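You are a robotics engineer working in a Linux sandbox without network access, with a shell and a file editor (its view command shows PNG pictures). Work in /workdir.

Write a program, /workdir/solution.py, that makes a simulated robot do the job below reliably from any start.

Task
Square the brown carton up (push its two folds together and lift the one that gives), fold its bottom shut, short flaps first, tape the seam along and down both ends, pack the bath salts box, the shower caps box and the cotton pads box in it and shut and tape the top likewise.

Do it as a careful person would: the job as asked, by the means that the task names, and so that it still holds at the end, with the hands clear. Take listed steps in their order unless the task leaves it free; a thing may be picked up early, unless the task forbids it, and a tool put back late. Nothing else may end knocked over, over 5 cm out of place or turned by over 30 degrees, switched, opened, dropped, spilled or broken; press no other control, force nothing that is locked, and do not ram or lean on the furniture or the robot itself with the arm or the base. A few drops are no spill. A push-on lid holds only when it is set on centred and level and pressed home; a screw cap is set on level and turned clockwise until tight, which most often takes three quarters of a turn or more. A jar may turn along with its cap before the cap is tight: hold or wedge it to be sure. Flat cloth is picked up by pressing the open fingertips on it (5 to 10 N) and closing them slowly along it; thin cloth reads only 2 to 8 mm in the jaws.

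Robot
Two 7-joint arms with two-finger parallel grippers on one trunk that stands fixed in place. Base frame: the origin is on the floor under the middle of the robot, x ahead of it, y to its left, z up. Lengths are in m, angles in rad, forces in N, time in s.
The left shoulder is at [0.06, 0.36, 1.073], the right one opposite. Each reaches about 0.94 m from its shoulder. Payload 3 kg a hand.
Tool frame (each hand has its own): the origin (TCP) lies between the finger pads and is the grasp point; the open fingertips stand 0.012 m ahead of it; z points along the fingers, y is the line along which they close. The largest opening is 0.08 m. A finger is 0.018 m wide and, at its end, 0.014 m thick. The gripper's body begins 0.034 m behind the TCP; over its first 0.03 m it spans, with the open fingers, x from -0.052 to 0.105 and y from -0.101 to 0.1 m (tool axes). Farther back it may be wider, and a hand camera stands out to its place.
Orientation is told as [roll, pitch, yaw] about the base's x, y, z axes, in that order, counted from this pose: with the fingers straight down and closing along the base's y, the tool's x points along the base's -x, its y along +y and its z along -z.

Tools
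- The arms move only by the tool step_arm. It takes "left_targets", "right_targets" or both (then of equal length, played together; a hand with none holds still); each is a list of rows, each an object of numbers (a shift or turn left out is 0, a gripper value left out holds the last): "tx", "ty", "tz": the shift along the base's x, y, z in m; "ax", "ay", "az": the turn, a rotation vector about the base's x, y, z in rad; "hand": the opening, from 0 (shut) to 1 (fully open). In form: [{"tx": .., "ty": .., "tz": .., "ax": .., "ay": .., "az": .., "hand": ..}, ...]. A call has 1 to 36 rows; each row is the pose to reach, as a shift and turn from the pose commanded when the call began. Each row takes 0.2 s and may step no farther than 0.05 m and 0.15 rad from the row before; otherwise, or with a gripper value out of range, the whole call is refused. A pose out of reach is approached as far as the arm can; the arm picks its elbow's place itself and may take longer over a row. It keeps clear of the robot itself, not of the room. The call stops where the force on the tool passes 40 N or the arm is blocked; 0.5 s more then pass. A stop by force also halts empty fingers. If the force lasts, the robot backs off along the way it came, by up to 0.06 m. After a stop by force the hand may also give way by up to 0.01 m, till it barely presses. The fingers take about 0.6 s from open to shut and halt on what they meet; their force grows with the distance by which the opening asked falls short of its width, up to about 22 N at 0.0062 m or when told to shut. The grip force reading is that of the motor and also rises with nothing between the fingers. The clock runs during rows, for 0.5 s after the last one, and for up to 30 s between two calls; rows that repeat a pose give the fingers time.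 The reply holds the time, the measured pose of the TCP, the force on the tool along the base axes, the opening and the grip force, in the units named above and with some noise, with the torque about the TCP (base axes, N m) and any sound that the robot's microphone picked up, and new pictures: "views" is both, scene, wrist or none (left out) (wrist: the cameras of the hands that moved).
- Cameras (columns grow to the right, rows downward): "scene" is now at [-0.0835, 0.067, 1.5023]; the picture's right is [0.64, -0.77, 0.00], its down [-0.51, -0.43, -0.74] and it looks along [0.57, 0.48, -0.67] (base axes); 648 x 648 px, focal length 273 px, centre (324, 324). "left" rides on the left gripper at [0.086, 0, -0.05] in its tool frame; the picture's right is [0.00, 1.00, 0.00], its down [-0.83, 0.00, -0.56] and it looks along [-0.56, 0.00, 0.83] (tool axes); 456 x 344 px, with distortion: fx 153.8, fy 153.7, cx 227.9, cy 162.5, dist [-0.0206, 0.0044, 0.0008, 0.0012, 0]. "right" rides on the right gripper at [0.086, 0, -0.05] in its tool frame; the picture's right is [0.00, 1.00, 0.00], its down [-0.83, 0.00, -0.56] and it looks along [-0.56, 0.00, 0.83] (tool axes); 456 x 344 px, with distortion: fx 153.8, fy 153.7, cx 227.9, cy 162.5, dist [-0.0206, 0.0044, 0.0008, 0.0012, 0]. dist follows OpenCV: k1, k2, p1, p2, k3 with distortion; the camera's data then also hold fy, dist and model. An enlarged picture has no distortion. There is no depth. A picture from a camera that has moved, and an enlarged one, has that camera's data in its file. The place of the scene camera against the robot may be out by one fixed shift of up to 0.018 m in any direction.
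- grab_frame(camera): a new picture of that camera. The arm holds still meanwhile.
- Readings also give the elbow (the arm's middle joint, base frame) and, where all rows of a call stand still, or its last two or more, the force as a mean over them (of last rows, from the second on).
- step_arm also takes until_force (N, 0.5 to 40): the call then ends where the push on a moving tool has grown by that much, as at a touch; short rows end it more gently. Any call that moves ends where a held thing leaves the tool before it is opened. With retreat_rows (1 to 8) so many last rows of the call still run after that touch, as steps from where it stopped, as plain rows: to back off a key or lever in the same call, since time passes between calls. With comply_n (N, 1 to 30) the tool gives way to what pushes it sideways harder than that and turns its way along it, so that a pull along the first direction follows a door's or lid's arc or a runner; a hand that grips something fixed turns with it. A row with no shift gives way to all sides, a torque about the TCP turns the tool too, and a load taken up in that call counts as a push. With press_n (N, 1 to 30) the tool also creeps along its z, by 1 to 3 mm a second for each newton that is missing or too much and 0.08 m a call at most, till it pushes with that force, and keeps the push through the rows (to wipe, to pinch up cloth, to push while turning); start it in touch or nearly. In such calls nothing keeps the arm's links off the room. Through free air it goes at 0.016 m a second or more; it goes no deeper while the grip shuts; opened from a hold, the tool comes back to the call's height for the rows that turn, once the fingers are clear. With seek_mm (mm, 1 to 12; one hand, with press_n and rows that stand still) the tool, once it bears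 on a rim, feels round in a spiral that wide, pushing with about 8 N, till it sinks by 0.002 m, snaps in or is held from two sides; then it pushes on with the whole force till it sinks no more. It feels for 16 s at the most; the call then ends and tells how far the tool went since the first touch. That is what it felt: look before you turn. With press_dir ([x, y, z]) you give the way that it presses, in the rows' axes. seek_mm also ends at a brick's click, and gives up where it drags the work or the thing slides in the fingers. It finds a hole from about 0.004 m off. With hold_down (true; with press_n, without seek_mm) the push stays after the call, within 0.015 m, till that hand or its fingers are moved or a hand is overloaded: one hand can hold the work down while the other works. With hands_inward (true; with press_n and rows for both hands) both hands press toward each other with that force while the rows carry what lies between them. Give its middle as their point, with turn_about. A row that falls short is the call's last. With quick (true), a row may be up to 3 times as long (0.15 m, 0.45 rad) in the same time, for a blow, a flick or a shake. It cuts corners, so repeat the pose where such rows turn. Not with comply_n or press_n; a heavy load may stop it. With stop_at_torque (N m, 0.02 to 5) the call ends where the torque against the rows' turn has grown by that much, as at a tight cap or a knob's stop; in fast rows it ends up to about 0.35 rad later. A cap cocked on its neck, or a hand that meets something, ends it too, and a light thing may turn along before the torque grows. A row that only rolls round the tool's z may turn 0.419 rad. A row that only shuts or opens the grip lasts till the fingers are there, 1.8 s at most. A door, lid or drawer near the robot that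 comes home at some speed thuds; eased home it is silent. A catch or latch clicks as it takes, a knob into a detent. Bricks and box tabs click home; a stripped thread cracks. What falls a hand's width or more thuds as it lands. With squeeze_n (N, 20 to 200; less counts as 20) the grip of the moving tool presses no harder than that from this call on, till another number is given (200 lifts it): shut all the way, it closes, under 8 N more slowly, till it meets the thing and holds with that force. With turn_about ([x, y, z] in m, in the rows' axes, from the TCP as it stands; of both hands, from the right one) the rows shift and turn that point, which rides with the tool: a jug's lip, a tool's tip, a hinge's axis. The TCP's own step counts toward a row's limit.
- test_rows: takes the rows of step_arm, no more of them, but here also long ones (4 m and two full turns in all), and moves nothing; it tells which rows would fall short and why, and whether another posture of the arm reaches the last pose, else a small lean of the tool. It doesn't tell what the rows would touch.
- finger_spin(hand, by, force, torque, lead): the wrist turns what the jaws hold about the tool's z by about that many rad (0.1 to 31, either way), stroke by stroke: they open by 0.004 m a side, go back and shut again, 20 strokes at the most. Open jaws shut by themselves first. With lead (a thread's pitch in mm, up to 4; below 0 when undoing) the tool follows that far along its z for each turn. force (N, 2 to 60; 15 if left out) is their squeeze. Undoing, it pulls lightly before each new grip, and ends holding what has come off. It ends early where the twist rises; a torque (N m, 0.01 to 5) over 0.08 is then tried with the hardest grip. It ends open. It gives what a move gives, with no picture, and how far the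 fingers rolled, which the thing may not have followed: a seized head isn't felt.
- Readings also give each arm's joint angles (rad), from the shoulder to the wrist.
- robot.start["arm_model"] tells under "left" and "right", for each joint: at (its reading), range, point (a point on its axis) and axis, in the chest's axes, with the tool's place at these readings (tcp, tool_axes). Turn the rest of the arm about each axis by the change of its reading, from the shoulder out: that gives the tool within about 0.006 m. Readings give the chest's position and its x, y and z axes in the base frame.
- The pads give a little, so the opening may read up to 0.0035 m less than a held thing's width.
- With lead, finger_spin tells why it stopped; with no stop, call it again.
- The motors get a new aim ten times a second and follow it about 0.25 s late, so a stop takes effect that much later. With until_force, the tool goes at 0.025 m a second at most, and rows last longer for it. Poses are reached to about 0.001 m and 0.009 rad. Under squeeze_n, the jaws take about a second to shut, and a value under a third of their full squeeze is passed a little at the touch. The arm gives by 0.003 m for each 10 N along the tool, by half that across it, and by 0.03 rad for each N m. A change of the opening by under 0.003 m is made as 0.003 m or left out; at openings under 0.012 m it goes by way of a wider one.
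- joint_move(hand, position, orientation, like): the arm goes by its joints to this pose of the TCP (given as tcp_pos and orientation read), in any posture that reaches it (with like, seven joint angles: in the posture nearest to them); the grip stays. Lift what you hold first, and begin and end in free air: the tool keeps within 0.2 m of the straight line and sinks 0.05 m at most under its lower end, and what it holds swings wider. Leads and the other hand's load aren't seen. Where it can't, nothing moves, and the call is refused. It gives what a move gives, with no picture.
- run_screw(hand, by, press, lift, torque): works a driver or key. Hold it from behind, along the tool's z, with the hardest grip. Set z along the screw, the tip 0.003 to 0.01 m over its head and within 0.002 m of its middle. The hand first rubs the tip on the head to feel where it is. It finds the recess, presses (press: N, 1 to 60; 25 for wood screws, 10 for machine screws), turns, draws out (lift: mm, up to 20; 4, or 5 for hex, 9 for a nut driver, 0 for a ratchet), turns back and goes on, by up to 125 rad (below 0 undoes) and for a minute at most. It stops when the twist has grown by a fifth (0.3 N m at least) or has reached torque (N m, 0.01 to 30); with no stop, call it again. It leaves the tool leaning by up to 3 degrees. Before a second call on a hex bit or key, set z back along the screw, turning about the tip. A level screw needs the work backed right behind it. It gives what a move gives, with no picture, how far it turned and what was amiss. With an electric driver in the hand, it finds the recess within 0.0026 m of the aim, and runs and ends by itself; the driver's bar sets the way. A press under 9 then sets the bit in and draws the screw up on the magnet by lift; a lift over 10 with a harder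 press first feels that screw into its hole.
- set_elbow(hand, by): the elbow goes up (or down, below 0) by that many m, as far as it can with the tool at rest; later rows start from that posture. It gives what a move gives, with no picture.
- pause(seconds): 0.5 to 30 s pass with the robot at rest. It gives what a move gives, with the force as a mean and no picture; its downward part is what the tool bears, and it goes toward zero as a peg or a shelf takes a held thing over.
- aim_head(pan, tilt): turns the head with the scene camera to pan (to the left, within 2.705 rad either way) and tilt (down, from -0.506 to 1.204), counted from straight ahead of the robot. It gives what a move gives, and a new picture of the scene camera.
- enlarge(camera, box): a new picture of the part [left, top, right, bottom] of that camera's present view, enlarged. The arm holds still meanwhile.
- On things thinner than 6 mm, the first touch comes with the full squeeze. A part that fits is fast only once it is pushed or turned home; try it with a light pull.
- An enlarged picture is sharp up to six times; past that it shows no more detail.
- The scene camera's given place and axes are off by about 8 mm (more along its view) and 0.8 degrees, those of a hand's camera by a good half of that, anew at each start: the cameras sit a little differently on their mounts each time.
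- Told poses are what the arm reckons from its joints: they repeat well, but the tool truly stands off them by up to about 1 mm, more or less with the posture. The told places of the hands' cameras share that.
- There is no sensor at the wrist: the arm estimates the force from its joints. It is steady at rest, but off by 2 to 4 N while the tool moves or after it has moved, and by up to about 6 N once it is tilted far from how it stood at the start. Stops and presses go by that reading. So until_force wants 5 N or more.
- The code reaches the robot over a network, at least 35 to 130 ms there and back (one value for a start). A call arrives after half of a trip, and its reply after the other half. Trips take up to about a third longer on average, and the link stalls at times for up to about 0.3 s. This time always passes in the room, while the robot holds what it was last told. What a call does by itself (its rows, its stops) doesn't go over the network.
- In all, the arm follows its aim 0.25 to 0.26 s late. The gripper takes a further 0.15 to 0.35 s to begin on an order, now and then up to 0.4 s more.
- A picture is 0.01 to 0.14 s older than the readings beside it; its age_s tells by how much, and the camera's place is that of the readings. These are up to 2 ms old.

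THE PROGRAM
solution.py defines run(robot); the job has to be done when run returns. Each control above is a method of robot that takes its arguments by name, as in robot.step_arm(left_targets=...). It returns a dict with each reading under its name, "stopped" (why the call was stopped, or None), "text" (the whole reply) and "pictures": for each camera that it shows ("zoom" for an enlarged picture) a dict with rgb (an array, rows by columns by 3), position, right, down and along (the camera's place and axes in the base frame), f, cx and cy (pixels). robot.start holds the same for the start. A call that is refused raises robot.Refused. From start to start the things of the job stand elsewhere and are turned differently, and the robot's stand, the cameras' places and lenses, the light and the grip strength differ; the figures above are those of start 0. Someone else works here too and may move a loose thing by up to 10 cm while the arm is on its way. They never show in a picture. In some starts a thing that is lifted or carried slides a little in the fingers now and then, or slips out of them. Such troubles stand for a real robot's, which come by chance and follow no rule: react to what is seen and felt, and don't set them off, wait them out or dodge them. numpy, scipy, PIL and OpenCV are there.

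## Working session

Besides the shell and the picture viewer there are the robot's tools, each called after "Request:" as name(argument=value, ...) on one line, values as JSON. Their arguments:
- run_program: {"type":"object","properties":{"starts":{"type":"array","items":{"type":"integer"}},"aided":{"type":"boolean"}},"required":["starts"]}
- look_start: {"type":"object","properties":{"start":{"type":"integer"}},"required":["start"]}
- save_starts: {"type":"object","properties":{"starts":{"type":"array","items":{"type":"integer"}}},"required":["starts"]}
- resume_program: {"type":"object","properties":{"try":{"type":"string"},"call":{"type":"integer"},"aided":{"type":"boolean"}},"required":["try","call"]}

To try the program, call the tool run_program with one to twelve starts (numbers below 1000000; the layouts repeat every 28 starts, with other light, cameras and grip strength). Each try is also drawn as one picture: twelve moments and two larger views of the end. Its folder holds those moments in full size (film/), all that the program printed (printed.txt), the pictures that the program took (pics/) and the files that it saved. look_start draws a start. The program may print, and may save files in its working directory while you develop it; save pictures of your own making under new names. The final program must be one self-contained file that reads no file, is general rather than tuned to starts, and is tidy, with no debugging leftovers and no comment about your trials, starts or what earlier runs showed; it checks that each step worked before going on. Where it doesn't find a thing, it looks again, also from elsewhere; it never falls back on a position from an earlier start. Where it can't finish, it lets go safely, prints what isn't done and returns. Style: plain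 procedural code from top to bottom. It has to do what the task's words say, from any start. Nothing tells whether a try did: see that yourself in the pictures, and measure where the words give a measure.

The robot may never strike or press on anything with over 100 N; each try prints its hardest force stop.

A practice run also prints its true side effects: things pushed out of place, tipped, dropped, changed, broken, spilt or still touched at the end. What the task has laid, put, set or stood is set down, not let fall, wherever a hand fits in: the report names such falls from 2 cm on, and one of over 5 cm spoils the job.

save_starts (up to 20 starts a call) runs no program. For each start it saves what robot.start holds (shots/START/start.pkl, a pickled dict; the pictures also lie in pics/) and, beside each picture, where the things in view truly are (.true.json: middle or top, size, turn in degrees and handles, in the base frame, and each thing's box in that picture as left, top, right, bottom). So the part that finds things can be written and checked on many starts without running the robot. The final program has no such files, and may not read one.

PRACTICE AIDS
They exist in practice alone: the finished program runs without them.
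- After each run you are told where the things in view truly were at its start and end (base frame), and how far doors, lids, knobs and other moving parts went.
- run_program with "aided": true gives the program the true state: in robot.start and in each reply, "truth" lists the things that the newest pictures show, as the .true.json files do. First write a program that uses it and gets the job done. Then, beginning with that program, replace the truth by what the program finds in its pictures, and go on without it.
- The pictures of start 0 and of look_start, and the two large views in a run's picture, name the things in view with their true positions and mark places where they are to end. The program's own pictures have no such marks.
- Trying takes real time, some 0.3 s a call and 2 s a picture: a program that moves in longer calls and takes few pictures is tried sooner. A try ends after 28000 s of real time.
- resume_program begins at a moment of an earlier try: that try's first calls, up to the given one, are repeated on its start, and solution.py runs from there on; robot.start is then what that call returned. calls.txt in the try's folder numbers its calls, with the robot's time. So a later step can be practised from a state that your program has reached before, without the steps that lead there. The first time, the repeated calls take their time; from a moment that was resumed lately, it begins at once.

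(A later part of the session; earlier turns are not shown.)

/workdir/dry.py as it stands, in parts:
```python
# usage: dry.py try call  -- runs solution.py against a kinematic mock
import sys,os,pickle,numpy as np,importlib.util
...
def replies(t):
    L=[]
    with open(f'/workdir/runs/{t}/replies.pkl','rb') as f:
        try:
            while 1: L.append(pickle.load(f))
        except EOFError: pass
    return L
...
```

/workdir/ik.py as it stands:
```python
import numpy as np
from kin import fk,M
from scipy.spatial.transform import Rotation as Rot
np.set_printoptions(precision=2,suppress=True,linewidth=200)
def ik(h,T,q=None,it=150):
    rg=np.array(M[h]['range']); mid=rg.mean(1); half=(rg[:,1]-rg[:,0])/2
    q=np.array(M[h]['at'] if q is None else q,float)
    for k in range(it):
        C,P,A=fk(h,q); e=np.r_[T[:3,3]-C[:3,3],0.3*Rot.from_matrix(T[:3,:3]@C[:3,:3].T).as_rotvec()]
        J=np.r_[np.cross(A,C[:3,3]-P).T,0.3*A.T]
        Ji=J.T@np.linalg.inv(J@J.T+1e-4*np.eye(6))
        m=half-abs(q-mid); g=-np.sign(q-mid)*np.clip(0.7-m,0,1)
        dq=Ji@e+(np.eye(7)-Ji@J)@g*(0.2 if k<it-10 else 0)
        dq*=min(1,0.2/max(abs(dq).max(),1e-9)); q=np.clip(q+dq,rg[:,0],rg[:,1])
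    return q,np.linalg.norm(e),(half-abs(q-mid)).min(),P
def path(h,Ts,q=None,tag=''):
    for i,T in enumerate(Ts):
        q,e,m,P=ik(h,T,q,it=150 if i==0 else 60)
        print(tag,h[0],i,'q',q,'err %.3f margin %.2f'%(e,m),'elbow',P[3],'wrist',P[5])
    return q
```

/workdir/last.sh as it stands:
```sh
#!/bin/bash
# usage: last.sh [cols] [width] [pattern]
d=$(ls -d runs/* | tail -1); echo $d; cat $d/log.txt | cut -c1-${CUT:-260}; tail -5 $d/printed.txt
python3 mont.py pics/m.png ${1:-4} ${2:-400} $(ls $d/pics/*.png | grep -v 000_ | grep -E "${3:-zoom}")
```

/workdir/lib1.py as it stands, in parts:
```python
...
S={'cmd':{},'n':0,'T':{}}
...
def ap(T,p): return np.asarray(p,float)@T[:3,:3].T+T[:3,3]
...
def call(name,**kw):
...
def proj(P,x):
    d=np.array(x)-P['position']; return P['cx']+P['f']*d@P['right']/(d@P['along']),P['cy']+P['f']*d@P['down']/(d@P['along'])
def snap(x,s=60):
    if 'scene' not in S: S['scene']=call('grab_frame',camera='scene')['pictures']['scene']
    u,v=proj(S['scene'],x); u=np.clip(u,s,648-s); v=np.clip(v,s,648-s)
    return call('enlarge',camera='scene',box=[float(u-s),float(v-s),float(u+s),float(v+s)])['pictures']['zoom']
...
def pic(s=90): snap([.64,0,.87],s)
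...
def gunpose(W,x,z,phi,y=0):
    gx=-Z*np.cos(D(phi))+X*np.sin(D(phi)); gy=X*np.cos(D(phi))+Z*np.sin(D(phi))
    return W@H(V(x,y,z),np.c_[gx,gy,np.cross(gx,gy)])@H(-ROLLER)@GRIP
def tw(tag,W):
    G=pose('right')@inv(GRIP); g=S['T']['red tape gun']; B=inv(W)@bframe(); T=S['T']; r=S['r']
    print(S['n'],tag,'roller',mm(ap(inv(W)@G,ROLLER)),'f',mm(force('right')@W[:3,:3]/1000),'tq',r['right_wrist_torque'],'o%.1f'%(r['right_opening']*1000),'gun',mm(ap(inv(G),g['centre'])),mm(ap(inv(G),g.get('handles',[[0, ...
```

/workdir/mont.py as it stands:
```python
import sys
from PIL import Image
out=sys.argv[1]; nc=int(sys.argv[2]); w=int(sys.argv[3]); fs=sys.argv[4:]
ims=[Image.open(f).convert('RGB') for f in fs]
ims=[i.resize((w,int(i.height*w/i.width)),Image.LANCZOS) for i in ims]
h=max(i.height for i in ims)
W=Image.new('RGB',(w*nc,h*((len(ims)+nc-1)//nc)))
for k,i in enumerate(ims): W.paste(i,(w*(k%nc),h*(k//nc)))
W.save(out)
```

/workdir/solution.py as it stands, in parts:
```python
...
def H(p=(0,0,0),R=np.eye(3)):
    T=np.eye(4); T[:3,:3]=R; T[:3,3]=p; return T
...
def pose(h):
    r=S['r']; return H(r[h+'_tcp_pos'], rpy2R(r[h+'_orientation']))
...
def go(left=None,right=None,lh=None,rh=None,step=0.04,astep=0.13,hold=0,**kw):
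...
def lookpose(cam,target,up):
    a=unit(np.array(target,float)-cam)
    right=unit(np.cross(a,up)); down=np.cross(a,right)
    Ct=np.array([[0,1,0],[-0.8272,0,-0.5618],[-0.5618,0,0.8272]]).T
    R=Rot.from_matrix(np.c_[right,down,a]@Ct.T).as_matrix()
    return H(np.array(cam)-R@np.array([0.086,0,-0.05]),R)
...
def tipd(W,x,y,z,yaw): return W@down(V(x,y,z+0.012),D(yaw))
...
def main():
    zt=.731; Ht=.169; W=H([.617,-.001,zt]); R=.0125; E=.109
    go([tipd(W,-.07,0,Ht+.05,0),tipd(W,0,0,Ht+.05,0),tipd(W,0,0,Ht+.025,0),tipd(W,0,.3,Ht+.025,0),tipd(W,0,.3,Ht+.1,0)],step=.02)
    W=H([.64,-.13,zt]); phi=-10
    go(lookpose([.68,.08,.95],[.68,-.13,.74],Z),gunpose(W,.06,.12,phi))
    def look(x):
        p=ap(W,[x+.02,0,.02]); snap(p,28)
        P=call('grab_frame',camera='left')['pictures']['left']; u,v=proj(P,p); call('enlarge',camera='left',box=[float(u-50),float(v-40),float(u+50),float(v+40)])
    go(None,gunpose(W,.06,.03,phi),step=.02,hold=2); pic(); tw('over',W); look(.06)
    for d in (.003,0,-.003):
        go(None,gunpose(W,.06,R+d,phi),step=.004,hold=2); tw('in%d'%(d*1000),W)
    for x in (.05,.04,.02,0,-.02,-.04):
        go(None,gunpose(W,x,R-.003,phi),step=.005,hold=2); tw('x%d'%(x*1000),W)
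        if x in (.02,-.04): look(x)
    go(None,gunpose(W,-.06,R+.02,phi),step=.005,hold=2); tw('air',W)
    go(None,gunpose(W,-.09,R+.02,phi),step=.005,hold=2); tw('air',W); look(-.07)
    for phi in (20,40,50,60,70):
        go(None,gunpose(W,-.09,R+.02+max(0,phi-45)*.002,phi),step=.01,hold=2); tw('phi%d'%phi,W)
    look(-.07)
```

```bash
cd /workdir && CUT=110 ./last.sh 4 420 'zoom'
```

```text
runs/025_start14
   [2 step_arm] stopped in row 12 (left hand): passed its limit at 44 N
HALT stopped in row 12 (left hand): the force on the tool passed its limit at 44 N (the readings are from afte
2 halt B(615,227,850) y2 t2|w92.4 b:89,89,86,78 t:0?,0,16,-1|L(658,149,924) f(-2,2,11) o79 R(784,-154,1025) f(
[-0.305, 0.665, 0.518, 1.703, 0.595, 1.18, 0.698] [0.136, 0.838, -0.204, 1.351, 1.696, 1.658, 1.077]
```

View /workdir/pics/m.png

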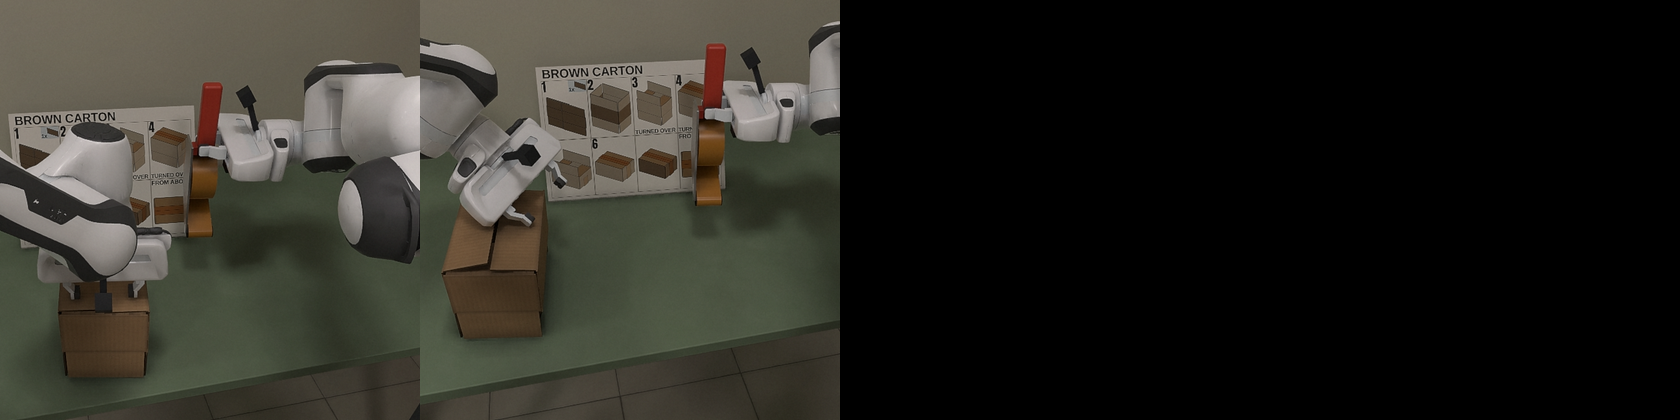

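```bash
cd /workdir && python3 - <<'E'
s=open('solution.py').read()
s=s.replace("tipd(W,0,.3,Ht+.1,0)],step=.02)","tipd(W,0,.3,Ht+.2,0)],step=.02)").replace("go(lookpose([.68,.08,.95],[.68,-.13,.74],Z),","go([lookpose([.68,.08,1.15],[.68,-.13,.94],Z),lookpose([.68,.05,.95],[.68,-.13,.74],Z)],")
open('solution.py','w').write(s)
E
python3 dry.py
```

```text
dry ok 38 calls
```

Request:
resume_program(try="023_start14", call=103, aided=true)

```text
start 14: the program ran to its end; ended at 194 s after 4 calls; force stops 0; side effects: tape gun is still touched; supply carton front bottom is still touched; picture: runs/026_start14/film.png
truly, at the start (base frame, m): brown carton middle [0.659, -0.011, 0.733], turned -91.0 degrees; bath salts box middle [0.495, 0.181, 0.756], turned -110.0 degrees; brown carton inside top [0.617, -0.01, 0.805], turned -91.0 degrees; shower caps box middle [0.786, 0.263, 0.747], turned 165.0 degrees; cotton pads box middle [0.651, 0.192, 0.758], turned 157.0 degrees; brown carton back bottom flap middle [0.574, -0.15, 0.742], turned to 0.0 degrees (shut 90.0, open 0.0); brown carton back wall middle [0.658, -0.151, 0.742], turned to 178.0 degrees (shut 90.0, open 0.0); brown carton back top flap middle [0.741, -0.152, 0.742], turned to 0.0 degrees (shut 90.0, open 0.0); brown carton front bottom flap middle [0.575, -0.01, 0.733], turned to 0.0 degrees (shut 90.0, open 0.0); brown carton left bottom flap middle [0.579, 0.025, 0.739], turned to 0.0 degrees (shut 90.0, open 0.0); brown carton left wall middle [0.659, 0.024, 0.739], turned to 2.0 degrees (shut 90.0, open 0.0); brown carton front top flap middle [0.743, -0.012, 0.733], turned to 0.0 degrees (shut 90.0, open 0.0); brown carton left top flap middle [0.739, 0.024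, 0.739], turned to 0.0 degrees (shut 90.0, open 0.0); red tape gun middle [0.761, -0.449, 0.76], turned 25.0 degrees
truly, at the end (base frame, m): brown carton middle [0.614, 0.226, 0.851], turned 0.0 degrees; bath salts box middle [0.498, 0.521, 0.756], turned 180.0 degrees; brown carton inside top [0.614, 0.298, 0.893], turned 0.0 degrees; shower caps box middle [0.699, 0.52, 0.747], turned -180.0 degrees; cotton pads box middle [0.601, 0.52, 0.758], turned -180.0 degrees; red tape gun middle [0.78, -0.13, 0.98], turned 178.0 degrees; brown carton front bottom flap middle [0.614, 0.261, 0.907], turned to 77.6 degrees (shut 90.0, open 0.0); brown carton front top flap middle [0.613, 0.227, 0.767], turned to 1.0 degrees (shut 90.0, open 0.0); brown carton right bottom flap middle [0.689, 0.299, 0.895], turned to 89.3 degrees (shut 90.0, open 0.0); brown carton right wall middle [0.724, 0.298, 0.85], turned to 87.2 degrees (shut 90.0, open 0.0); brown carton left bottom flap middle [0.546, 0.296, 0.897], turned to 89.3 degrees (shut 90.0, open 0.0); brown carton right top flap middle [0.723, 0.298, 0.77], turned to -0.0 degrees (shut 90.0, open 0.0); brown carton back bottom flap middle [0.621, 0.341, 0.921], turned to 53.2 degrees (shut 90.0, open 0.0); leaflet middle [0.995, -0.017, 0.864], turned -86.0 degrees; brown carton left wall middle [0.51, 0.298, 0.852], turned to 87.2 degrees (shut 90.0, open 0.0); brown carton left top flap middle [0.509, 0.298, 0.772], turned to 0.0 degrees (shut 90.0, open 0.0)
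truly, parts that move: brown carton back bottom flap turns from 90 (shut) to 0 (open) degrees: 0 at the start, 0 to 90.3 on the way, 53.2 at the end; brown carton back wall turns from 90 (shut) to 0 (open) degrees: 178 at the start, 92.7 to 178 on the way, 92.8 at the end; brown carton back top flap turns from 90 (shut) to 0 (open) degrees: 0 at the start, 0 to 1.7 on the way, 1.7 at the end; brown carton front bottom flap turns from 90 (shut) to 0 (open) degrees: 0 at the start, 0 to 90.3 on the way, 77.6 at the end; brown carton left bottom flap turns from 90 (shut) to 0 (open) degrees: 0 at the start, 0 to 90 on the way, 89.3 at the end; brown carton left wall turns from 90 (shut) to 0 (open) degrees: 2 at the start, 2 to 87.3 on the way, 87.2 at the end; brown carton front top flap turns from 90 (shut) to 0 (open) degrees: 0 at the start, 0 to 1.8 on the way, 1 at the end; brown carton left top flap turns from 90 (shut) to 0 (open) degrees: 0 at the start, 0 to 0 on the way, 0 at the end
```

```bash
cd /workdir && CUT=110 ./last.sh 5 380 'zoom'
```

```text
runs/026_start14
   [2 step_arm] the left wrist leant on something, up to 34 N / stopped in row 22 (left hand): the arm was blo
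HALT stopped in row 22 (left hand): the arm was blocked (hand on something outside); the commanded pose is now
2 halt B(616,298,850) y0 t0|w92.8 b:89,89,77,53 t:0,0,0,1?|L(682,32,900) f(-1,1,-1) o80 R(769,-126,1020) f(4,-
[-0.222, 0.829, 0.581, 1.723, 1.288, 0.953, 0.738] [0.171, 0.798, -0.185, 1.428, 1.703, 1.614, 1.108]
```

View /workdir/pics/m.png

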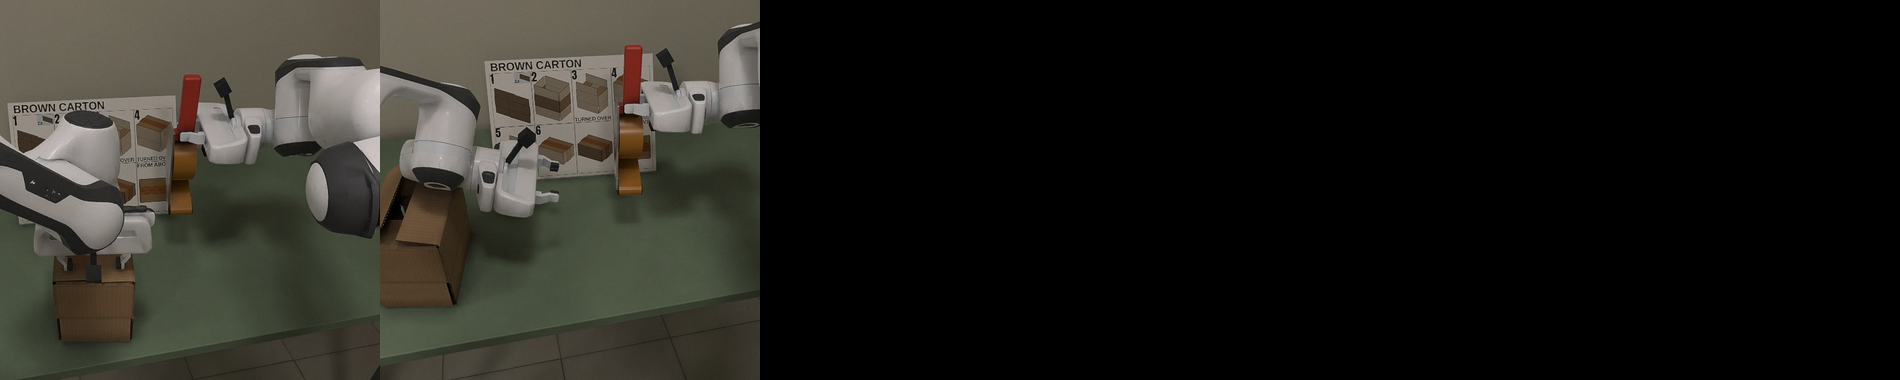

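```bash
cd /workdir && python3 - <<'E'
s=open('solution.py').read()
L=s.split('\n'); L=[l for l in L if not l.startswith('    go([tipd(W,-.07')]
L=['    go(H([0,0,.05])@pose("left"))' if l.startswith('    go([lookpose(') else l for l in L]
open('solution.py','w').write('\n'.join(L))
E
python3 dry.py 026_start14 105
```

```text
dry ok 36 calls
```

Request:
resume_program(try="026_start14", call=105, aided=true)

```text
start 14: the program ran to its end; ended at 227 s after 35 calls; force stops 0; side effects: tape gun is still touched; picture: runs/027_start14/film.png
truly, at the start (base frame, m): brown carton middle [0.659, -0.011, 0.733], turned -91.0 degrees; bath salts box middle [0.495, 0.181, 0.756], turned -110.0 degrees; brown carton inside top [0.617, -0.01, 0.805], turned -91.0 degrees; shower caps box middle [0.786, 0.263, 0.747], turned 165.0 degrees; cotton pads box middle [0.651, 0.192, 0.758], turned 157.0 degrees; brown carton back bottom flap middle [0.574, -0.15, 0.742], turned to 0.0 degrees (shut 90.0, open 0.0); brown carton back wall middle [0.658, -0.151, 0.742], turned to 178.0 degrees (shut 90.0, open 0.0); brown carton back top flap middle [0.741, -0.152, 0.742], turned to 0.0 degrees (shut 90.0, open 0.0); brown carton front bottom flap middle [0.575, -0.01, 0.733], turned to 0.0 degrees (shut 90.0, open 0.0); brown carton left bottom flap middle [0.579, 0.025, 0.739], turned to 0.0 degrees (shut 90.0, open 0.0); brown carton left wall middle [0.659, 0.024, 0.739], turned to 2.0 degrees (shut 90.0, open 0.0); brown carton front top flap middle [0.743, -0.012, 0.733], turned to 0.0 degrees (shut 90.0, open 0.0); brown carton left top flap middle [0.739, 0.024, 0.739], turned to 0.0 degrees (shut 90.0, open 0.0); red tape gun middle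 [0.761, -0.449, 0.76], turned 25.0 degrees
truly, at the end (base frame, m): brown carton middle [0.615, 0.229, 0.85], turned 1.0 degrees; bath salts box middle [0.498, 0.521, 0.756], turned 180.0 degrees; shower caps box middle [0.699, 0.52, 0.747], turned -180.0 degrees; cotton pads box middle [0.601, 0.52, 0.758], turned -180.0 degrees; red tape gun middle [0.435, -0.13, 0.914], turned 0.0 degrees; brown carton front bottom flap middle [0.615, 0.258, 0.92], turned to 53.2 degrees (shut 90.0, open 0.0); brown carton front top flap middle [0.615, 0.23, 0.767], turned to 1.0 degrees (shut 90.0, open 0.0); brown carton right bottom flap middle [0.688, 0.304, 0.895], turned to 89.3 degrees (shut 90.0, open 0.0); brown carton right wall middle [0.724, 0.304, 0.85], turned to 87.2 degrees (shut 90.0, open 0.0); brown carton left bottom flap middle [0.546, 0.298, 0.895], turned to 89.3 degrees (shut 90.0, open 0.0); brown carton back bottom flap middle [0.619, 0.345, 0.92], turned to 53.2 degrees (shut 90.0, open 0.0); brown carton left wall middle [0.51, 0.299, 0.85], turned to 87.2 degrees (shut 90.0, open 0.0); leaflet middle [0.995, -0.017, 0.864], turned -86.0 degrees; brown carton back wall middle [0.619, 0.373, 0.85], turned to 92.8 degrees (shut 90.0, open 0.0); brown carton left top flap middle [0.51, 0.299, 0.77], turned to 0.0 degrees (shut 90.0, open 0.0); brown carton back top flap middle [0.619, 0.372, 0.767], turned to 1.4 degrees (shut 90.0, open 0.0)
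truly, parts that move: brown carton back bottom flap turns from 90 (shut) to 0 (open) degrees: 0 at the start, 0 to 90.3 on the way, 53.2 at the end; brown carton back wall turns from 90 (shut) to 0 (open) degrees: 178 at the start, 92.7 to 178 on the way, 92.8 at the end; brown carton back top flap turns from 90 (shut) to 0 (open) degrees: 0 at the start, 0 to 1.4 on the way, 1.4 at the end; brown carton front bottom flap turns from 90 (shut) to 0 (open) degrees: 0 at the start, 0 to 90.3 on the way, 53.2 at the end; brown carton left bottom flap turns from 90 (shut) to 0 (open) degrees: 0 at the start, 0 to 90 on the way, 89.3 at the end; brown carton left wall turns from 90 (shut) to 0 (open) degrees: 2 at the start, 2 to 87.3 on the way, 87.2 at the end; brown carton front top flap turns from 90 (shut) to 0 (open) degrees: 0 at the start, 0 to 1.8 on the way, 1 at the end; brown carton left top flap turns from 90 (shut) to 0 (open) degrees: 0 at the start, 0 to 0 on the way, 0 at the end
```

```bash
cd /workdir && CUT=110 ./last.sh 5 380 'zoom'
```

```text
runs/027_start14
   [1 step_arm] the left wrist leant on something, up to 11 N
4 over roller (60,0,29) f (5,-1,-6) tq [0.26, -0.03, 0.77] o21.8 gun (2,2,0) (-92,-16,0)  B (-23,431,119) y1 [
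8 in3 roller (60,0,16) f (3,-3,-6) tq [0.33, -0.06, 0.51] o21.8 gun (2,2,0) (-91,-16,0)  B (-23,431,119) y1 [5
9 in0 roller (59,0,13) f (4,-4,-3) tq [0.27, 0.05, 0.55] o21.8 gun (1,2,0) (-92,-16,0)  B (-23,431,119) y1 [53
10 in-3 roller (58,0,13) f (3,-3,2) tq [0.14, 0.38, 0.41] o21.8 gun (2,1,0) (-92,-16,0)  B (-23,431,119) y1 [5
11 x50 roller (47,1,13) f (5,-3,3) tq [0.23, 0.37, 0.62] o22.2 gun (2,1,0) (-91,-16,0)  B (-23,431,119) y1 [53
12 x40 roller (39,1,13) f (4,-2,2) tq [0.22, 0.41, 0.51] o22.2 gun (2,2,0) (-92,-15,1)  B (-23,431,119) y1 [53
13 x20 roller (19,0,12) f (5,-2,2) tq [0.29, 0.36, 0.49] o22.2 gun (2,1,0) (-91,-16,0)  B (-23,431,119) y1 [53
17 x0 roller (-1,0,12) f (6,-5,3) tq [0.28, 0.35, 0.68] o22.2 gun (2,1,0) (-92,-16,0)  B (-23,431,119) y1 [53,
18 x-20 roller (-21,0,12) f (5,-3,3) tq [0.3, 0.47, 0.58] o22.2 gun (2,1,0) (-92,-15,0)  B (-23,431,119) y1 [5
19 x-40 roller (-42,0,12) f (5,-2,2) tq [0.41, 0.4, 0.58] o22.2 gun (2,1,0) (-92,-15,0)  B (-23,431,119) y1 [5
23 air roller (-59,0,32) f (5,-2,-7) tq [0.49, -0.07, 0.45] o21.8 gun (2,1,0) (-92,-16,0)  B (-23,431,119) y1 
24 air roller (-90,-1,32) f (6,-2,-6) tq [0.37, -0.12, 0.7] o21.8 gun (2,2,1) (-91,-16,0)  B (-23,431,119) y1 
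28 phi20 roller (-91,0,32) f (4,-1,-5) tq [0.28, 0.17, 0.39] o21.8 gun (2,1,0) (-93,-16,0)  B (-23,431,119) y1
29 phi40 roller (-91,1,31) f (4,-4,-4) tq [0.09, 0.14, 0.62] o21.8 gun (1,1,0) (-92,-17,0)  B (-23,431,119) y1
30 phi50 roller (-90,0,42) f (6,-3,-6) tq [0.2, 0.17, 0.72] o21.8 gun (1,1,0) (-93,-16,0)  B (-23,431,119) y1 
31 phi60 roller (-91,1,61) f (4,-4,-5) tq [0.22, 0.22, 0.42] o21.8 gun (1,1,0) (-92,-17,0)  B (-23,431,119) y1
32 phi70 roller (-90,-1,83) f (4,-2,-6) tq [0.34, 0.15, 0.63] o21.8 gun (1,1,0) (-92,-16,0)  B (-23,431,119) y
```

View /workdir/pics/m.png

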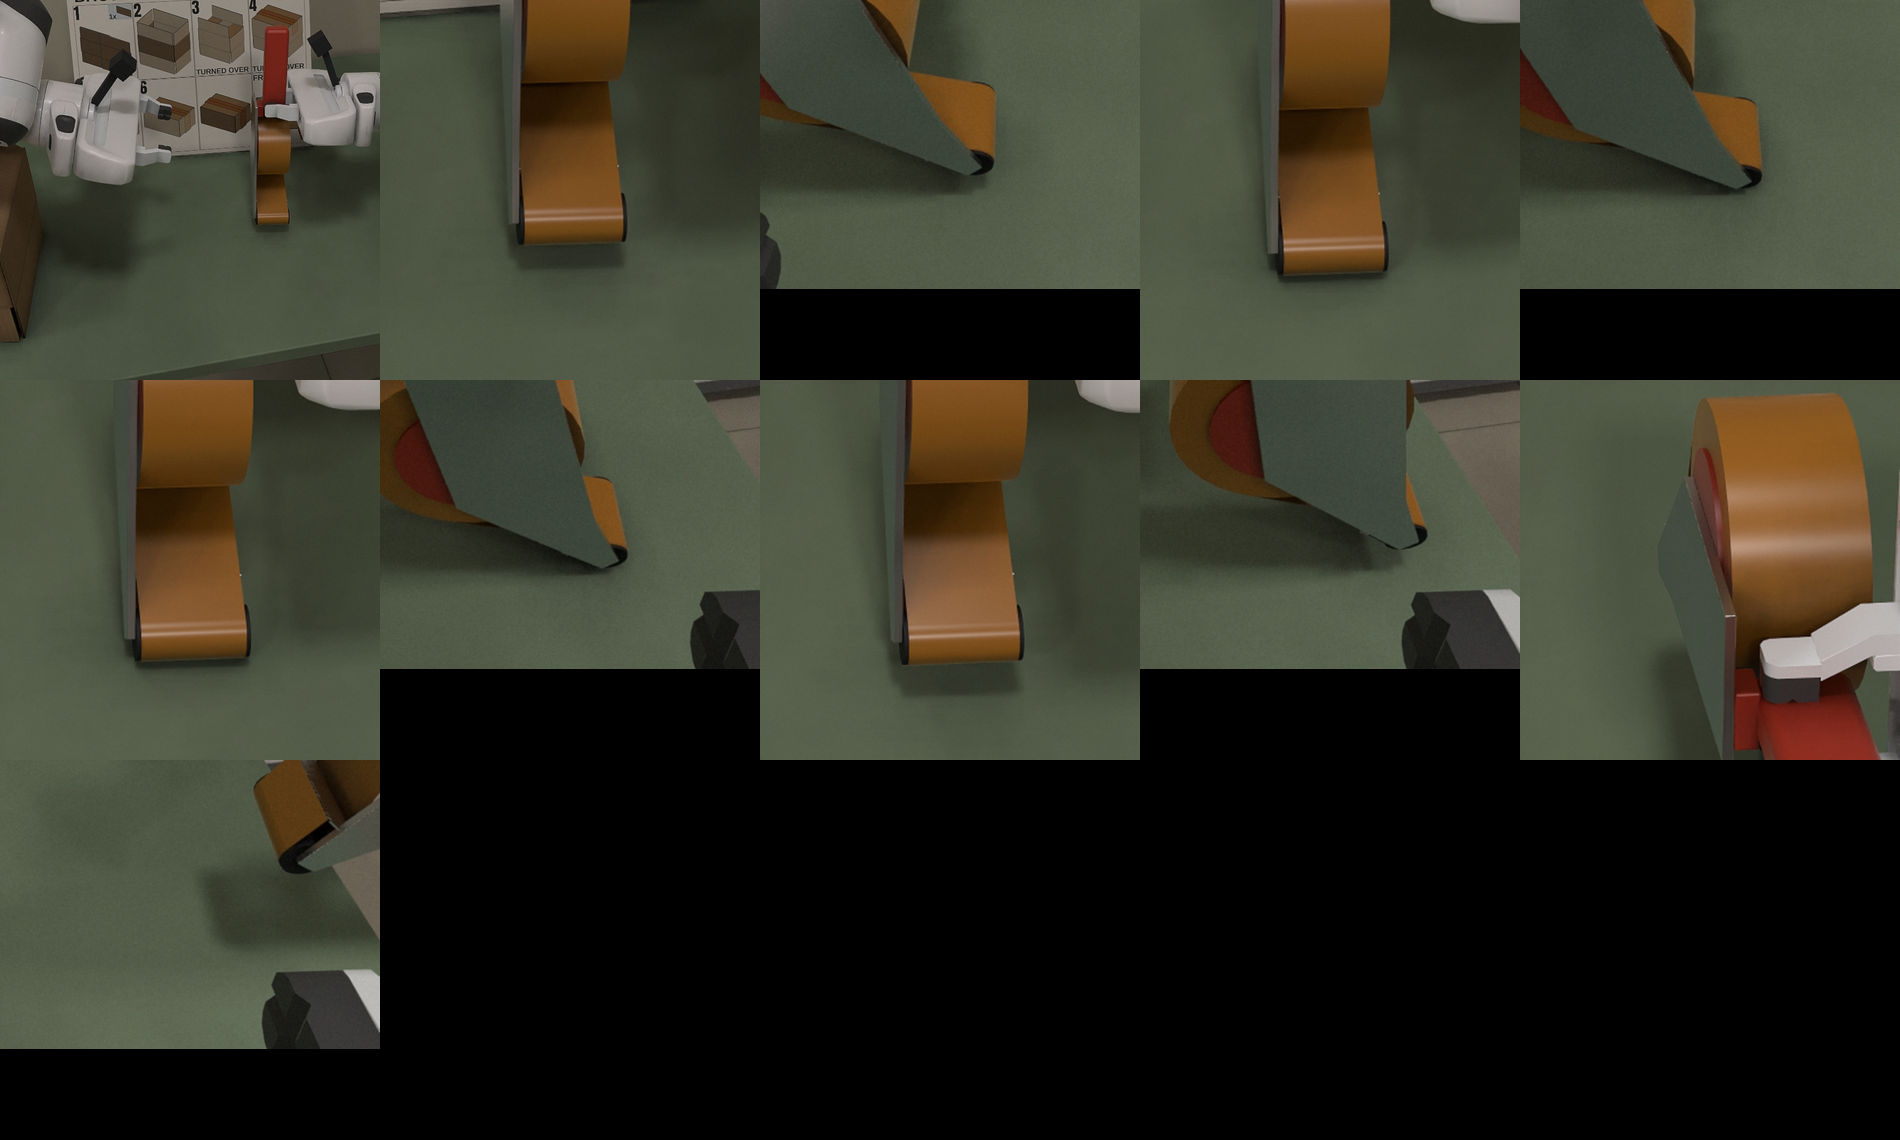

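```bash
cd /workdir
cat lib1.py > solution.py; cat >> solution.py <<'E'
def main():
    zt=.731; Ht=.169; pic(); W=H([.617,-.001,zt]); R=.0125; E=.109; phi=-10
    S['cmd']['left']=tipd(W,-.07,0,Ht-.011,0)
    go(None,gunpose(W,E+.025,Ht-.055,phi),step=.02,hold=2); tw('behind',W)
    for d in (-.006,-.013):
        go(None,gunpose(W,E+R+d,Ht-.055,phi),step=.004,hold=2); tw('in%d'%(d*1000),W)
    for z in (-.045,-.03,-.012):
        go(None,gunpose(W,E+R-.013,Ht+z,phi),step=.005,hold=0); tw('z%d'%(z*1000),W)
    for x,z in ((.116,.003),(.109,.012),(.1,.011)):
        go(None,gunpose(W,x,Ht+z,phi),step=.004); tw('c',W)
    for x in (.09,.075,.06):
        go(None,gunpose(W,x,Ht+R-.004,phi),step=.005); tw('x%d'%(x*1000),W)
    go([tipd(W,-.07,0,Ht+.06,0)],step=.01); tw('lift',W)
    go([tipd(W,-.07,.2,Ht+.06,0),lookpose([.71,.16,1.03],[.71,0,.88],Z)],hold=2)
    def look():
        p=ap(W,[.05,0,Ht]); snap(p,40)
        P=call('grab_frame',camera='left')['pictures']['left']; u,v=proj(P,p); call('enlarge',camera='left',box=[float(u-110),float(v-80),float(u+110),float(v+80)])
    look()
    for x in (.045,.03,0,-.03):
        go(None,gunpose(W,x,Ht+R-.004,phi),step=.005); tw('x%d'%(x*1000),W)
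    look()
E
python3 dry.py 026_start14 104
```

```text
call 16 left margin -0.08 row 15 [-0.579  1.114  0.749  0.439  0.346  2.133  1.065] [0.729 0.45  1.148]
dry ok 27 calls
```

Request:
resume_program(try="023_start14", call=103, aided=true)

```text
start 14: the program ran to its end; ended at 213 s after 26 calls; force stops 0; side effects: tape gun is still touched; picture: runs/028_start14/film.png
truly, at the start (base frame, m): brown carton middle [0.659, -0.011, 0.733], turned -91.0 degrees; bath salts box middle [0.495, 0.181, 0.756], turned -110.0 degrees; brown carton inside top [0.617, -0.01, 0.805], turned -91.0 degrees; shower caps box middle [0.786, 0.263, 0.747], turned 165.0 degrees; cotton pads box middle [0.651, 0.192, 0.758], turned 157.0 degrees; brown carton back bottom flap middle [0.574, -0.15, 0.742], turned to 0.0 degrees (shut 90.0, open 0.0); brown carton back wall middle [0.658, -0.151, 0.742], turned to 178.0 degrees (shut 90.0, open 0.0); brown carton back top flap middle [0.741, -0.152, 0.742], turned to 0.0 degrees (shut 90.0, open 0.0); brown carton front bottom flap middle [0.575, -0.01, 0.733], turned to 0.0 degrees (shut 90.0, open 0.0); brown carton left bottom flap middle [0.579, 0.025, 0.739], turned to 0.0 degrees (shut 90.0, open 0.0); brown carton left wall middle [0.659, 0.024, 0.739], turned to 2.0 degrees (shut 90.0, open 0.0); brown carton front top flap middle [0.743, -0.012, 0.733], turned to 0.0 degrees (shut 90.0, open 0.0); brown carton left top flap middle [0.739, 0.024, 0.739], turned to 0.0 degrees (shut 90.0, open 0.0); red tape gun middle [0.761, -0.449, 0.76], turned 25.0 degrees
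truly, at the end (base frame, m): brown carton middle [0.614, -0.073, 0.85], turned 0.0 degrees; bath salts box middle [0.498, 0.521, 0.756], turned 180.0 degrees; brown carton inside top [0.614, -0.001, 0.892], turned 0.0 degrees; shower caps box middle [0.699, 0.52, 0.747], turned -180.0 degrees; cotton pads box middle [0.601, 0.52, 0.758], turned -180.0 degrees; red tape gun middle [0.665, -0.001, 1.04], turned 180.0 degrees; brown carton back bottom flap middle [0.621, 0.035, 0.898], turned to 90.3 degrees (shut 90.0, open 0.0); brown carton right bottom flap middle [0.689, 0.0, 0.895], turned to 90.2 degrees (shut 90.0, open 0.0); brown carton back wall middle [0.621, 0.071, 0.85], turned to 92.8 degrees (shut 90.0, open 0.0); brown carton right wall middle [0.725, -0.002, 0.85], turned to 87.2 degrees (shut 90.0, open 0.0); brown carton front bottom flap middle [0.614, -0.037, 0.898], turned to 90.3 degrees (shut 90.0, open 0.0); brown carton back top flap middle [0.621, 0.07, 0.767], turned to 0.8 degrees (shut 90.0, open 0.0); brown carton right top flap middle [0.725, -0.002, 0.77], turned to -0.0 degrees (shut 90.0, open 0.0); brown carton left bottom flap middle [0.547, -0.002, 0.895], turned to 90.1 degrees (shut 90.0, open 0.0); brown carton left wall middle [0.511, 0.0, 0.85], turned to 87.2 degrees (shut 90.0, open 0.0); brown carton left top flap middle [0.511, 0.0, 0.77], turned to 0.0 degrees (shut 90.0, open 0.0)
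truly, parts that move: brown carton back bottom flap turns from 90 (shut) to 0 (open) degrees: 0 at the start, 0 to 90.3 on the way, 90.3 at the end; brown carton back wall turns from 90 (shut) to 0 (open) degrees: 178 at the start, 92.7 to 178 on the way, 92.8 at the end; brown carton back top flap turns from 90 (shut) to 0 (open) degrees: 0 at the start, 0 to 0.8 on the way, 0.8 at the end; brown carton front bottom flap turns from 90 (shut) to 0 (open) degrees: 0 at the start, 0 to 90.4 on the way, 90.3 at the end; brown carton left bottom flap turns from 90 (shut) to 0 (open) degrees: 0 at the start, 0 to 90.1 on the way, 90.1 at the end; brown carton left wall turns from 90 (shut) to 0 (open) degrees: 2 at the start, 2 to 87.3 on the way, 87.2 at the end; brown carton front top flap turns from 90 (shut) to 0 (open) degrees: 0 at the start, 0 to 1.8 on the way, 1.2 at the end; brown carton left top flap turns from 90 (shut) to 0 (open) degrees: 0 at the start, 0 to 0 on the way, 0 at the end
```

```bash
cd /workdir && CUT=150 ./last.sh 3 450 'zoom'
```

```text
runs/028_start14
3 behind roller (134,0,114) f (4,-3,-6) tq [0.23, -0.1, 0.65] o21.8 gun (2,1,-1) (-91,-15,0)  B (0,-1,119) y0 [90, 90] Lf (-3,1,24)
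4 in-6 roller (116,0,113) f (6,-4,-7) tq [0.41, -0.3, 0.63] o21.8 gun (2,2,0) (-91,-16,1)  B (0,-1,119) y0 [90, 90] Lf (-3,1,24)
5 in-13 roller (113,-1,113) f (8,-2,-5) tq [0.33, -0.75, 0.46] o22.2 gun (2,2,0) (-91,-17,1)  B (0,-1,119) y0 [90, 90] Lf (-4,1,24)
6 z-45 roller (112,-1,122) f (8,-2,-7) tq [0.48, -0.62, 0.5] o22.2 gun (2,3,0) (-91,-17,0)  B (0,-1,119) y0 [90, 90] Lf (-4,1,24)
7 z-30 roller (112,-1,139) f (8,-2,-7) tq [0.39, -0.73, 0.42] o22.2 gun (1,3,0) (-92,-17,0)  B (0,-1,119) y0 [90, 90] Lf (-4,1,24)
8 z-12 roller (112,-1,156) f (8,-3,-5) tq [0.16, -0.76, 0.42] o22.2 gun (2,2,0) (-91,-17,0)  B (0,-1,119) y0 [90, 90] Lf (-3,1,24)
9 c roller (115,0,171) f (4,-3,-7) tq [0.37, -0.07, 0.5] o21.8 gun (3,2,0) (-91,-16,0)  B (0,-1,119) y0 [90, 90] Lf (-3,1,24)
10 c roller (108,0,181) f (5,-2,-5) tq [0.2, -0.1, 0.7] o21.8 gun (2,1,-1) (-91,-16,0)  B (0,-1,119) y0 [90, 90] Lf (-3,1,24)
   [11 step_arm] heard: rip
11 c roller (98,0,182) f (6,-2,1) tq [0.35, 0.16, 0.79] o21.8 gun (2,1,0) (-91,-16,1)  B (0,-1,119) y0 [90, 90] Lf (-3,1,23)
12 x90 roller (87,0,182) f (8,-3,4) tq [0.19, 0.45, 0.81] o21.8 gun (2,2,0) (-91,-15,0)  B (0,-1,119) y0 [90, 90] Lf (-3,1,23)
   [13 step_arm] heard: rip
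13 x75 roller (72,0,182) f (5,-2,2) tq [0.32, 0.38, 0.57] o22.2 gun (3,1,0) (-91,-16,0)  B (0,-1,119) y0 [90, 90] Lf (-2,1,23)
   [14 step_arm] heard: rip
14 x60 roller (57,0,182) f (6,-3,3) tq [0.28, 0.46, 0.62] o22.2 gun (2,1,0) (-91,-15,0)  B (0,-1,119) y0 [90, 90] Lf (-3,1,23)
15 lift roller (57,1,182) f (5,-3,4) tq [0.25, 0.54, 0.55] o22.2 gun (3,1,0) (-92,-15,-1)  B (0,0,119) y0 [90, 90] Lf (0,-1,0)
   [20 step_arm] heard: rip
20 x45 roller (42,1,181) f (5,-2,3) tq [0.35, 0.32, 0.56] o22.2 gun (3,1,0) (-91,-15,0)  B (0,0,119) y0 [90, 90] Lf (-1,2,1)
   [21 step_arm] heard: rip
21 x30 roller (27,1,181) f (6,-5,4) tq [0.31, 0.46, 0.6] o22.2 gun (3,0,1) (-91,-15,0)  B (0,0,119) y0 [90, 90] Lf (-1,2,1)
   [22 step_arm] heard: rip
22 x0 roller (-3,0,181) f (5,-3,2) tq [0.37, 0.39, 0.47] o22.2 gun (3,1,0) (-91,-15,-1)  B (0,0,119) y0 [90, 90] Lf (-2,2,1)
   [23 step_arm] heard: rip
23 x-30 roller (-33,0,181) f (5,-2,2) tq [0.43, 0.44, 0.45] o22.2 gun (2,1,0) (-92,-15,0)  B (0,0,119) y0 [90, 90] Lf (-1,2,0)
```

View /workdir/pics/m.png

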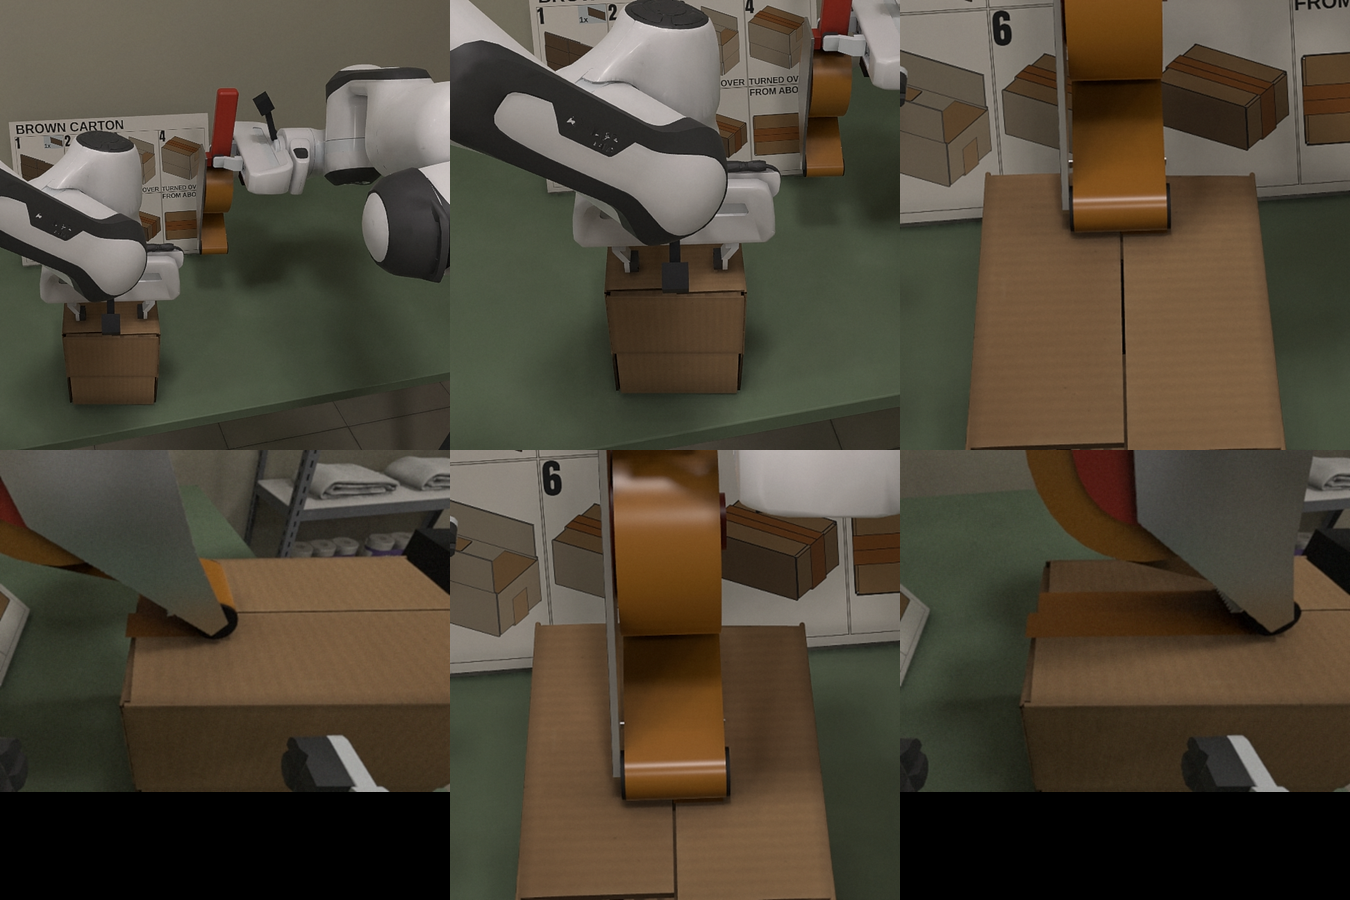

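```bash
cd /workdir && cp solution.py exp_tape2.py
tail -1 runs/028_start14/calls.txt
cat lib1.py > solution.py; cat >> solution.py <<'E'
def main():
    zt=.731; Ht=.169; pic(); W=H([.617,-.001,zt]); R=.0125; E=.109
    S['cmd']['right']=gunpose(W,-.03,Ht+R-.004,-10)
    go(None,gunpose(W,-.05,Ht+R-.004,25),step=.005); tw('x',W)
    go([tipd(W,.07,.2,Ht+.08,-60),tipd(W,.075,.045,Ht+.05,-90)],lh=0)
    go(tipd(W,.075,.045,Ht-.011,-90),step=.01); tw('hold',W); pic()
    for x,phi in ((-.08,35),(-.1,50)):
        go(None,gunpose(W,x,Ht+R-.005,phi),step=.005); tw('x%d'%(x*1000),W)
    for x,z in ((-.11,.007),(-.116,-.002),(-.115,-.01),(-.113,-.02),(-.112,-.03),(-.112,-.04),(-.112,-.05)):
        go(None,gunpose(W,x,Ht+z,55),step=.004); tw('c',W)
    for phi in (45,38,30,20):
        go(None,gunpose(W,-.114-max(0,45-phi)*.0003,Ht-.05,phi),step=.01); tw('phi%d'%phi,W)
    go(None,gunpose(W,-.14,Ht-.05,0),step=.01); tw('off',W)
    go(None,gunpose(W,-.15,Ht-.06,-10,-.03),step=.01); tw('off',W)
    go(None,gunpose(W,-.15,Ht-.06,-10,-.1),step=.01); tw('off',W); snap(ap(W,[-.1,0,Ht]),45)
E
python3 dry.py 028_start14 129
```

```text
129 213.1 s enlarge
dry ok 24 calls
```

Request:
resume_program(try="028_start14", call=129, aided=true)

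```text
start 14: the program ran to its end; ended at 227 s after 6 calls; force stops 0; side effects: tape gun is still touched; picture: runs/029_start14/film.png
truly, at the start (base frame, m): brown carton middle [0.659, -0.011, 0.733], turned -91.0 degrees; bath salts box middle [0.495, 0.181, 0.756], turned -110.0 degrees; brown carton inside top [0.617, -0.01, 0.805], turned -91.0 degrees; shower caps box middle [0.786, 0.263, 0.747], turned 165.0 degrees; cotton pads box middle [0.651, 0.192, 0.758], turned 157.0 degrees; brown carton back bottom flap middle [0.574, -0.15, 0.742], turned to 0.0 degrees (shut 90.0, open 0.0); brown carton back wall middle [0.658, -0.151, 0.742], turned to 178.0 degrees (shut 90.0, open 0.0); brown carton back top flap middle [0.741, -0.152, 0.742], turned to 0.0 degrees (shut 90.0, open 0.0); brown carton front bottom flap middle [0.575, -0.01, 0.733], turned to 0.0 degrees (shut 90.0, open 0.0); brown carton left bottom flap middle [0.579, 0.025, 0.739], turned to 0.0 degrees (shut 90.0, open 0.0); brown carton left wall middle [0.659, 0.024, 0.739], turned to 2.0 degrees (shut 90.0, open 0.0); brown carton front top flap middle [0.743, -0.012, 0.733], turned to 0.0 degrees (shut 90.0, open 0.0); brown carton left top flap middle [0.739, 0.024, 0.739], turned to 0.0 degrees (shut 90.0, open 0.0); red tape gun middle [0.761, -0.449, 0.76], turned 25.0 degrees
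truly, at the end (base frame, m): brown carton middle [0.614, -0.074, 0.85], turned 0.0 degrees; bath salts box middle [0.498, 0.521, 0.756], turned 180.0 degrees; brown carton inside top [0.614, -0.003, 0.892], turned 0.0 degrees; shower caps box middle [0.699, 0.52, 0.747], turned -180.0 degrees; cotton pads box middle [0.601, 0.52, 0.758], turned -180.0 degrees; brown carton right bottom flap middle [0.689, -0.001, 0.895], turned to 90.2 degrees (shut 90.0, open 0.0); red tape gun middle [0.556, -0.004, 1.061], turned -2.0 degrees; brown carton back bottom flap middle [0.621, 0.034, 0.898], turned to 90.4 degrees (shut 90.0, open 0.0); brown carton right wall middle [0.725, -0.003, 0.85], turned to 87.2 degrees (shut 90.0, open 0.0); brown carton back wall middle [0.621, 0.069, 0.85], turned to 92.8 degrees (shut 90.0, open 0.0); brown carton front bottom flap middle [0.614, -0.039, 0.898], turned to 90.3 degrees (shut 90.0, open 0.0); brown carton left bottom flap middle [0.547, -0.004, 0.894], turned to 90.5 degrees (shut 90.0, open 0.0); brown carton back top flap middle [0.621, 0.069, 0.767], turned to -0.3 degrees (shut 90.0, open 0.0); brown carton left wall middle [0.511, -0.002, 0.85], turned to 87.2 degrees (shut 90.0, open 0.0); brown carton front top flap middle [0.614, -0.073, 0.767], turned to 2.2 degrees (shut 90.0, open 0.0); brown carton left top flap middle [0.511, -0.002, 0.77], turned to 0.0 degrees (shut 90.0, open 0.0)
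truly, parts that move: brown carton back bottom flap turns from 90 (shut) to 0 (open) degrees: 0 at the start, 0 to 90.4 on the way, 90.4 at the end; brown carton back wall turns from 90 (shut) to 0 (open) degrees: 178 at the start, 92.7 to 178 on the way, 92.8 at the end; brown carton back top flap turns from 90 (shut) to 0 (open) degrees: 0 at the start, -0.3 to 0.8 on the way, -0.3 at the end; brown carton front bottom flap turns from 90 (shut) to 0 (open) degrees: 0 at the start, 0 to 90.4 on the way, 90.3 at the end; brown carton left bottom flap turns from 90 (shut) to 0 (open) degrees: 0 at the start, 0 to 90.5 on the way, 90.5 at the end; brown carton left wall turns from 90 (shut) to 0 (open) degrees: 2 at the start, 2 to 87.3 on the way, 87.2 at the end; brown carton front top flap turns from 90 (shut) to 0 (open) degrees: 0 at the start, 0 to 2.2 on the way, 2.2 at the end; brown carton left top flap turns from 90 (shut) to 0 (open) degrees: 0 at the start, 0 to 0 on the way, 0 at the end
```

```bash
cd /workdir && CUT=150 ./last.sh 4 450 'zoom'
```

```text
runs/029_start14
   [3 step_arm] heard: rip, rip, rip
3 x roller (-50,0,176) f (5,-2,-3) tq [0.4, 0.05, 0.53] o21.8 gun (0,1,0) (-94,-16,0)  B (0,0,119) y0 [90, 90] Lf (-1,2,0)
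   [5 step_arm] the left forearm leant on something, up to 39 N / hardest press of base, trunk or arm so far: 35 N / stopped in row 6 (left hand): the
HALT stopped in row 6 (left hand): the arm was blocked; the commanded pose is now the measured one
5 halt B(617,-2,850) y0 t0|w92.8 b:90,90,90,90 t:-,0,2,0|L(695,44,934) f(-1,1,0) o0 R(526,0,1085) f(3,-3,-4) o21
[-0.253, 0.922, 1.0, 1.473, -0.806, 1.183, -0.695] [0.414, 0.106, -0.056, 2.292, 1.843, 1.337, 0.267]
```

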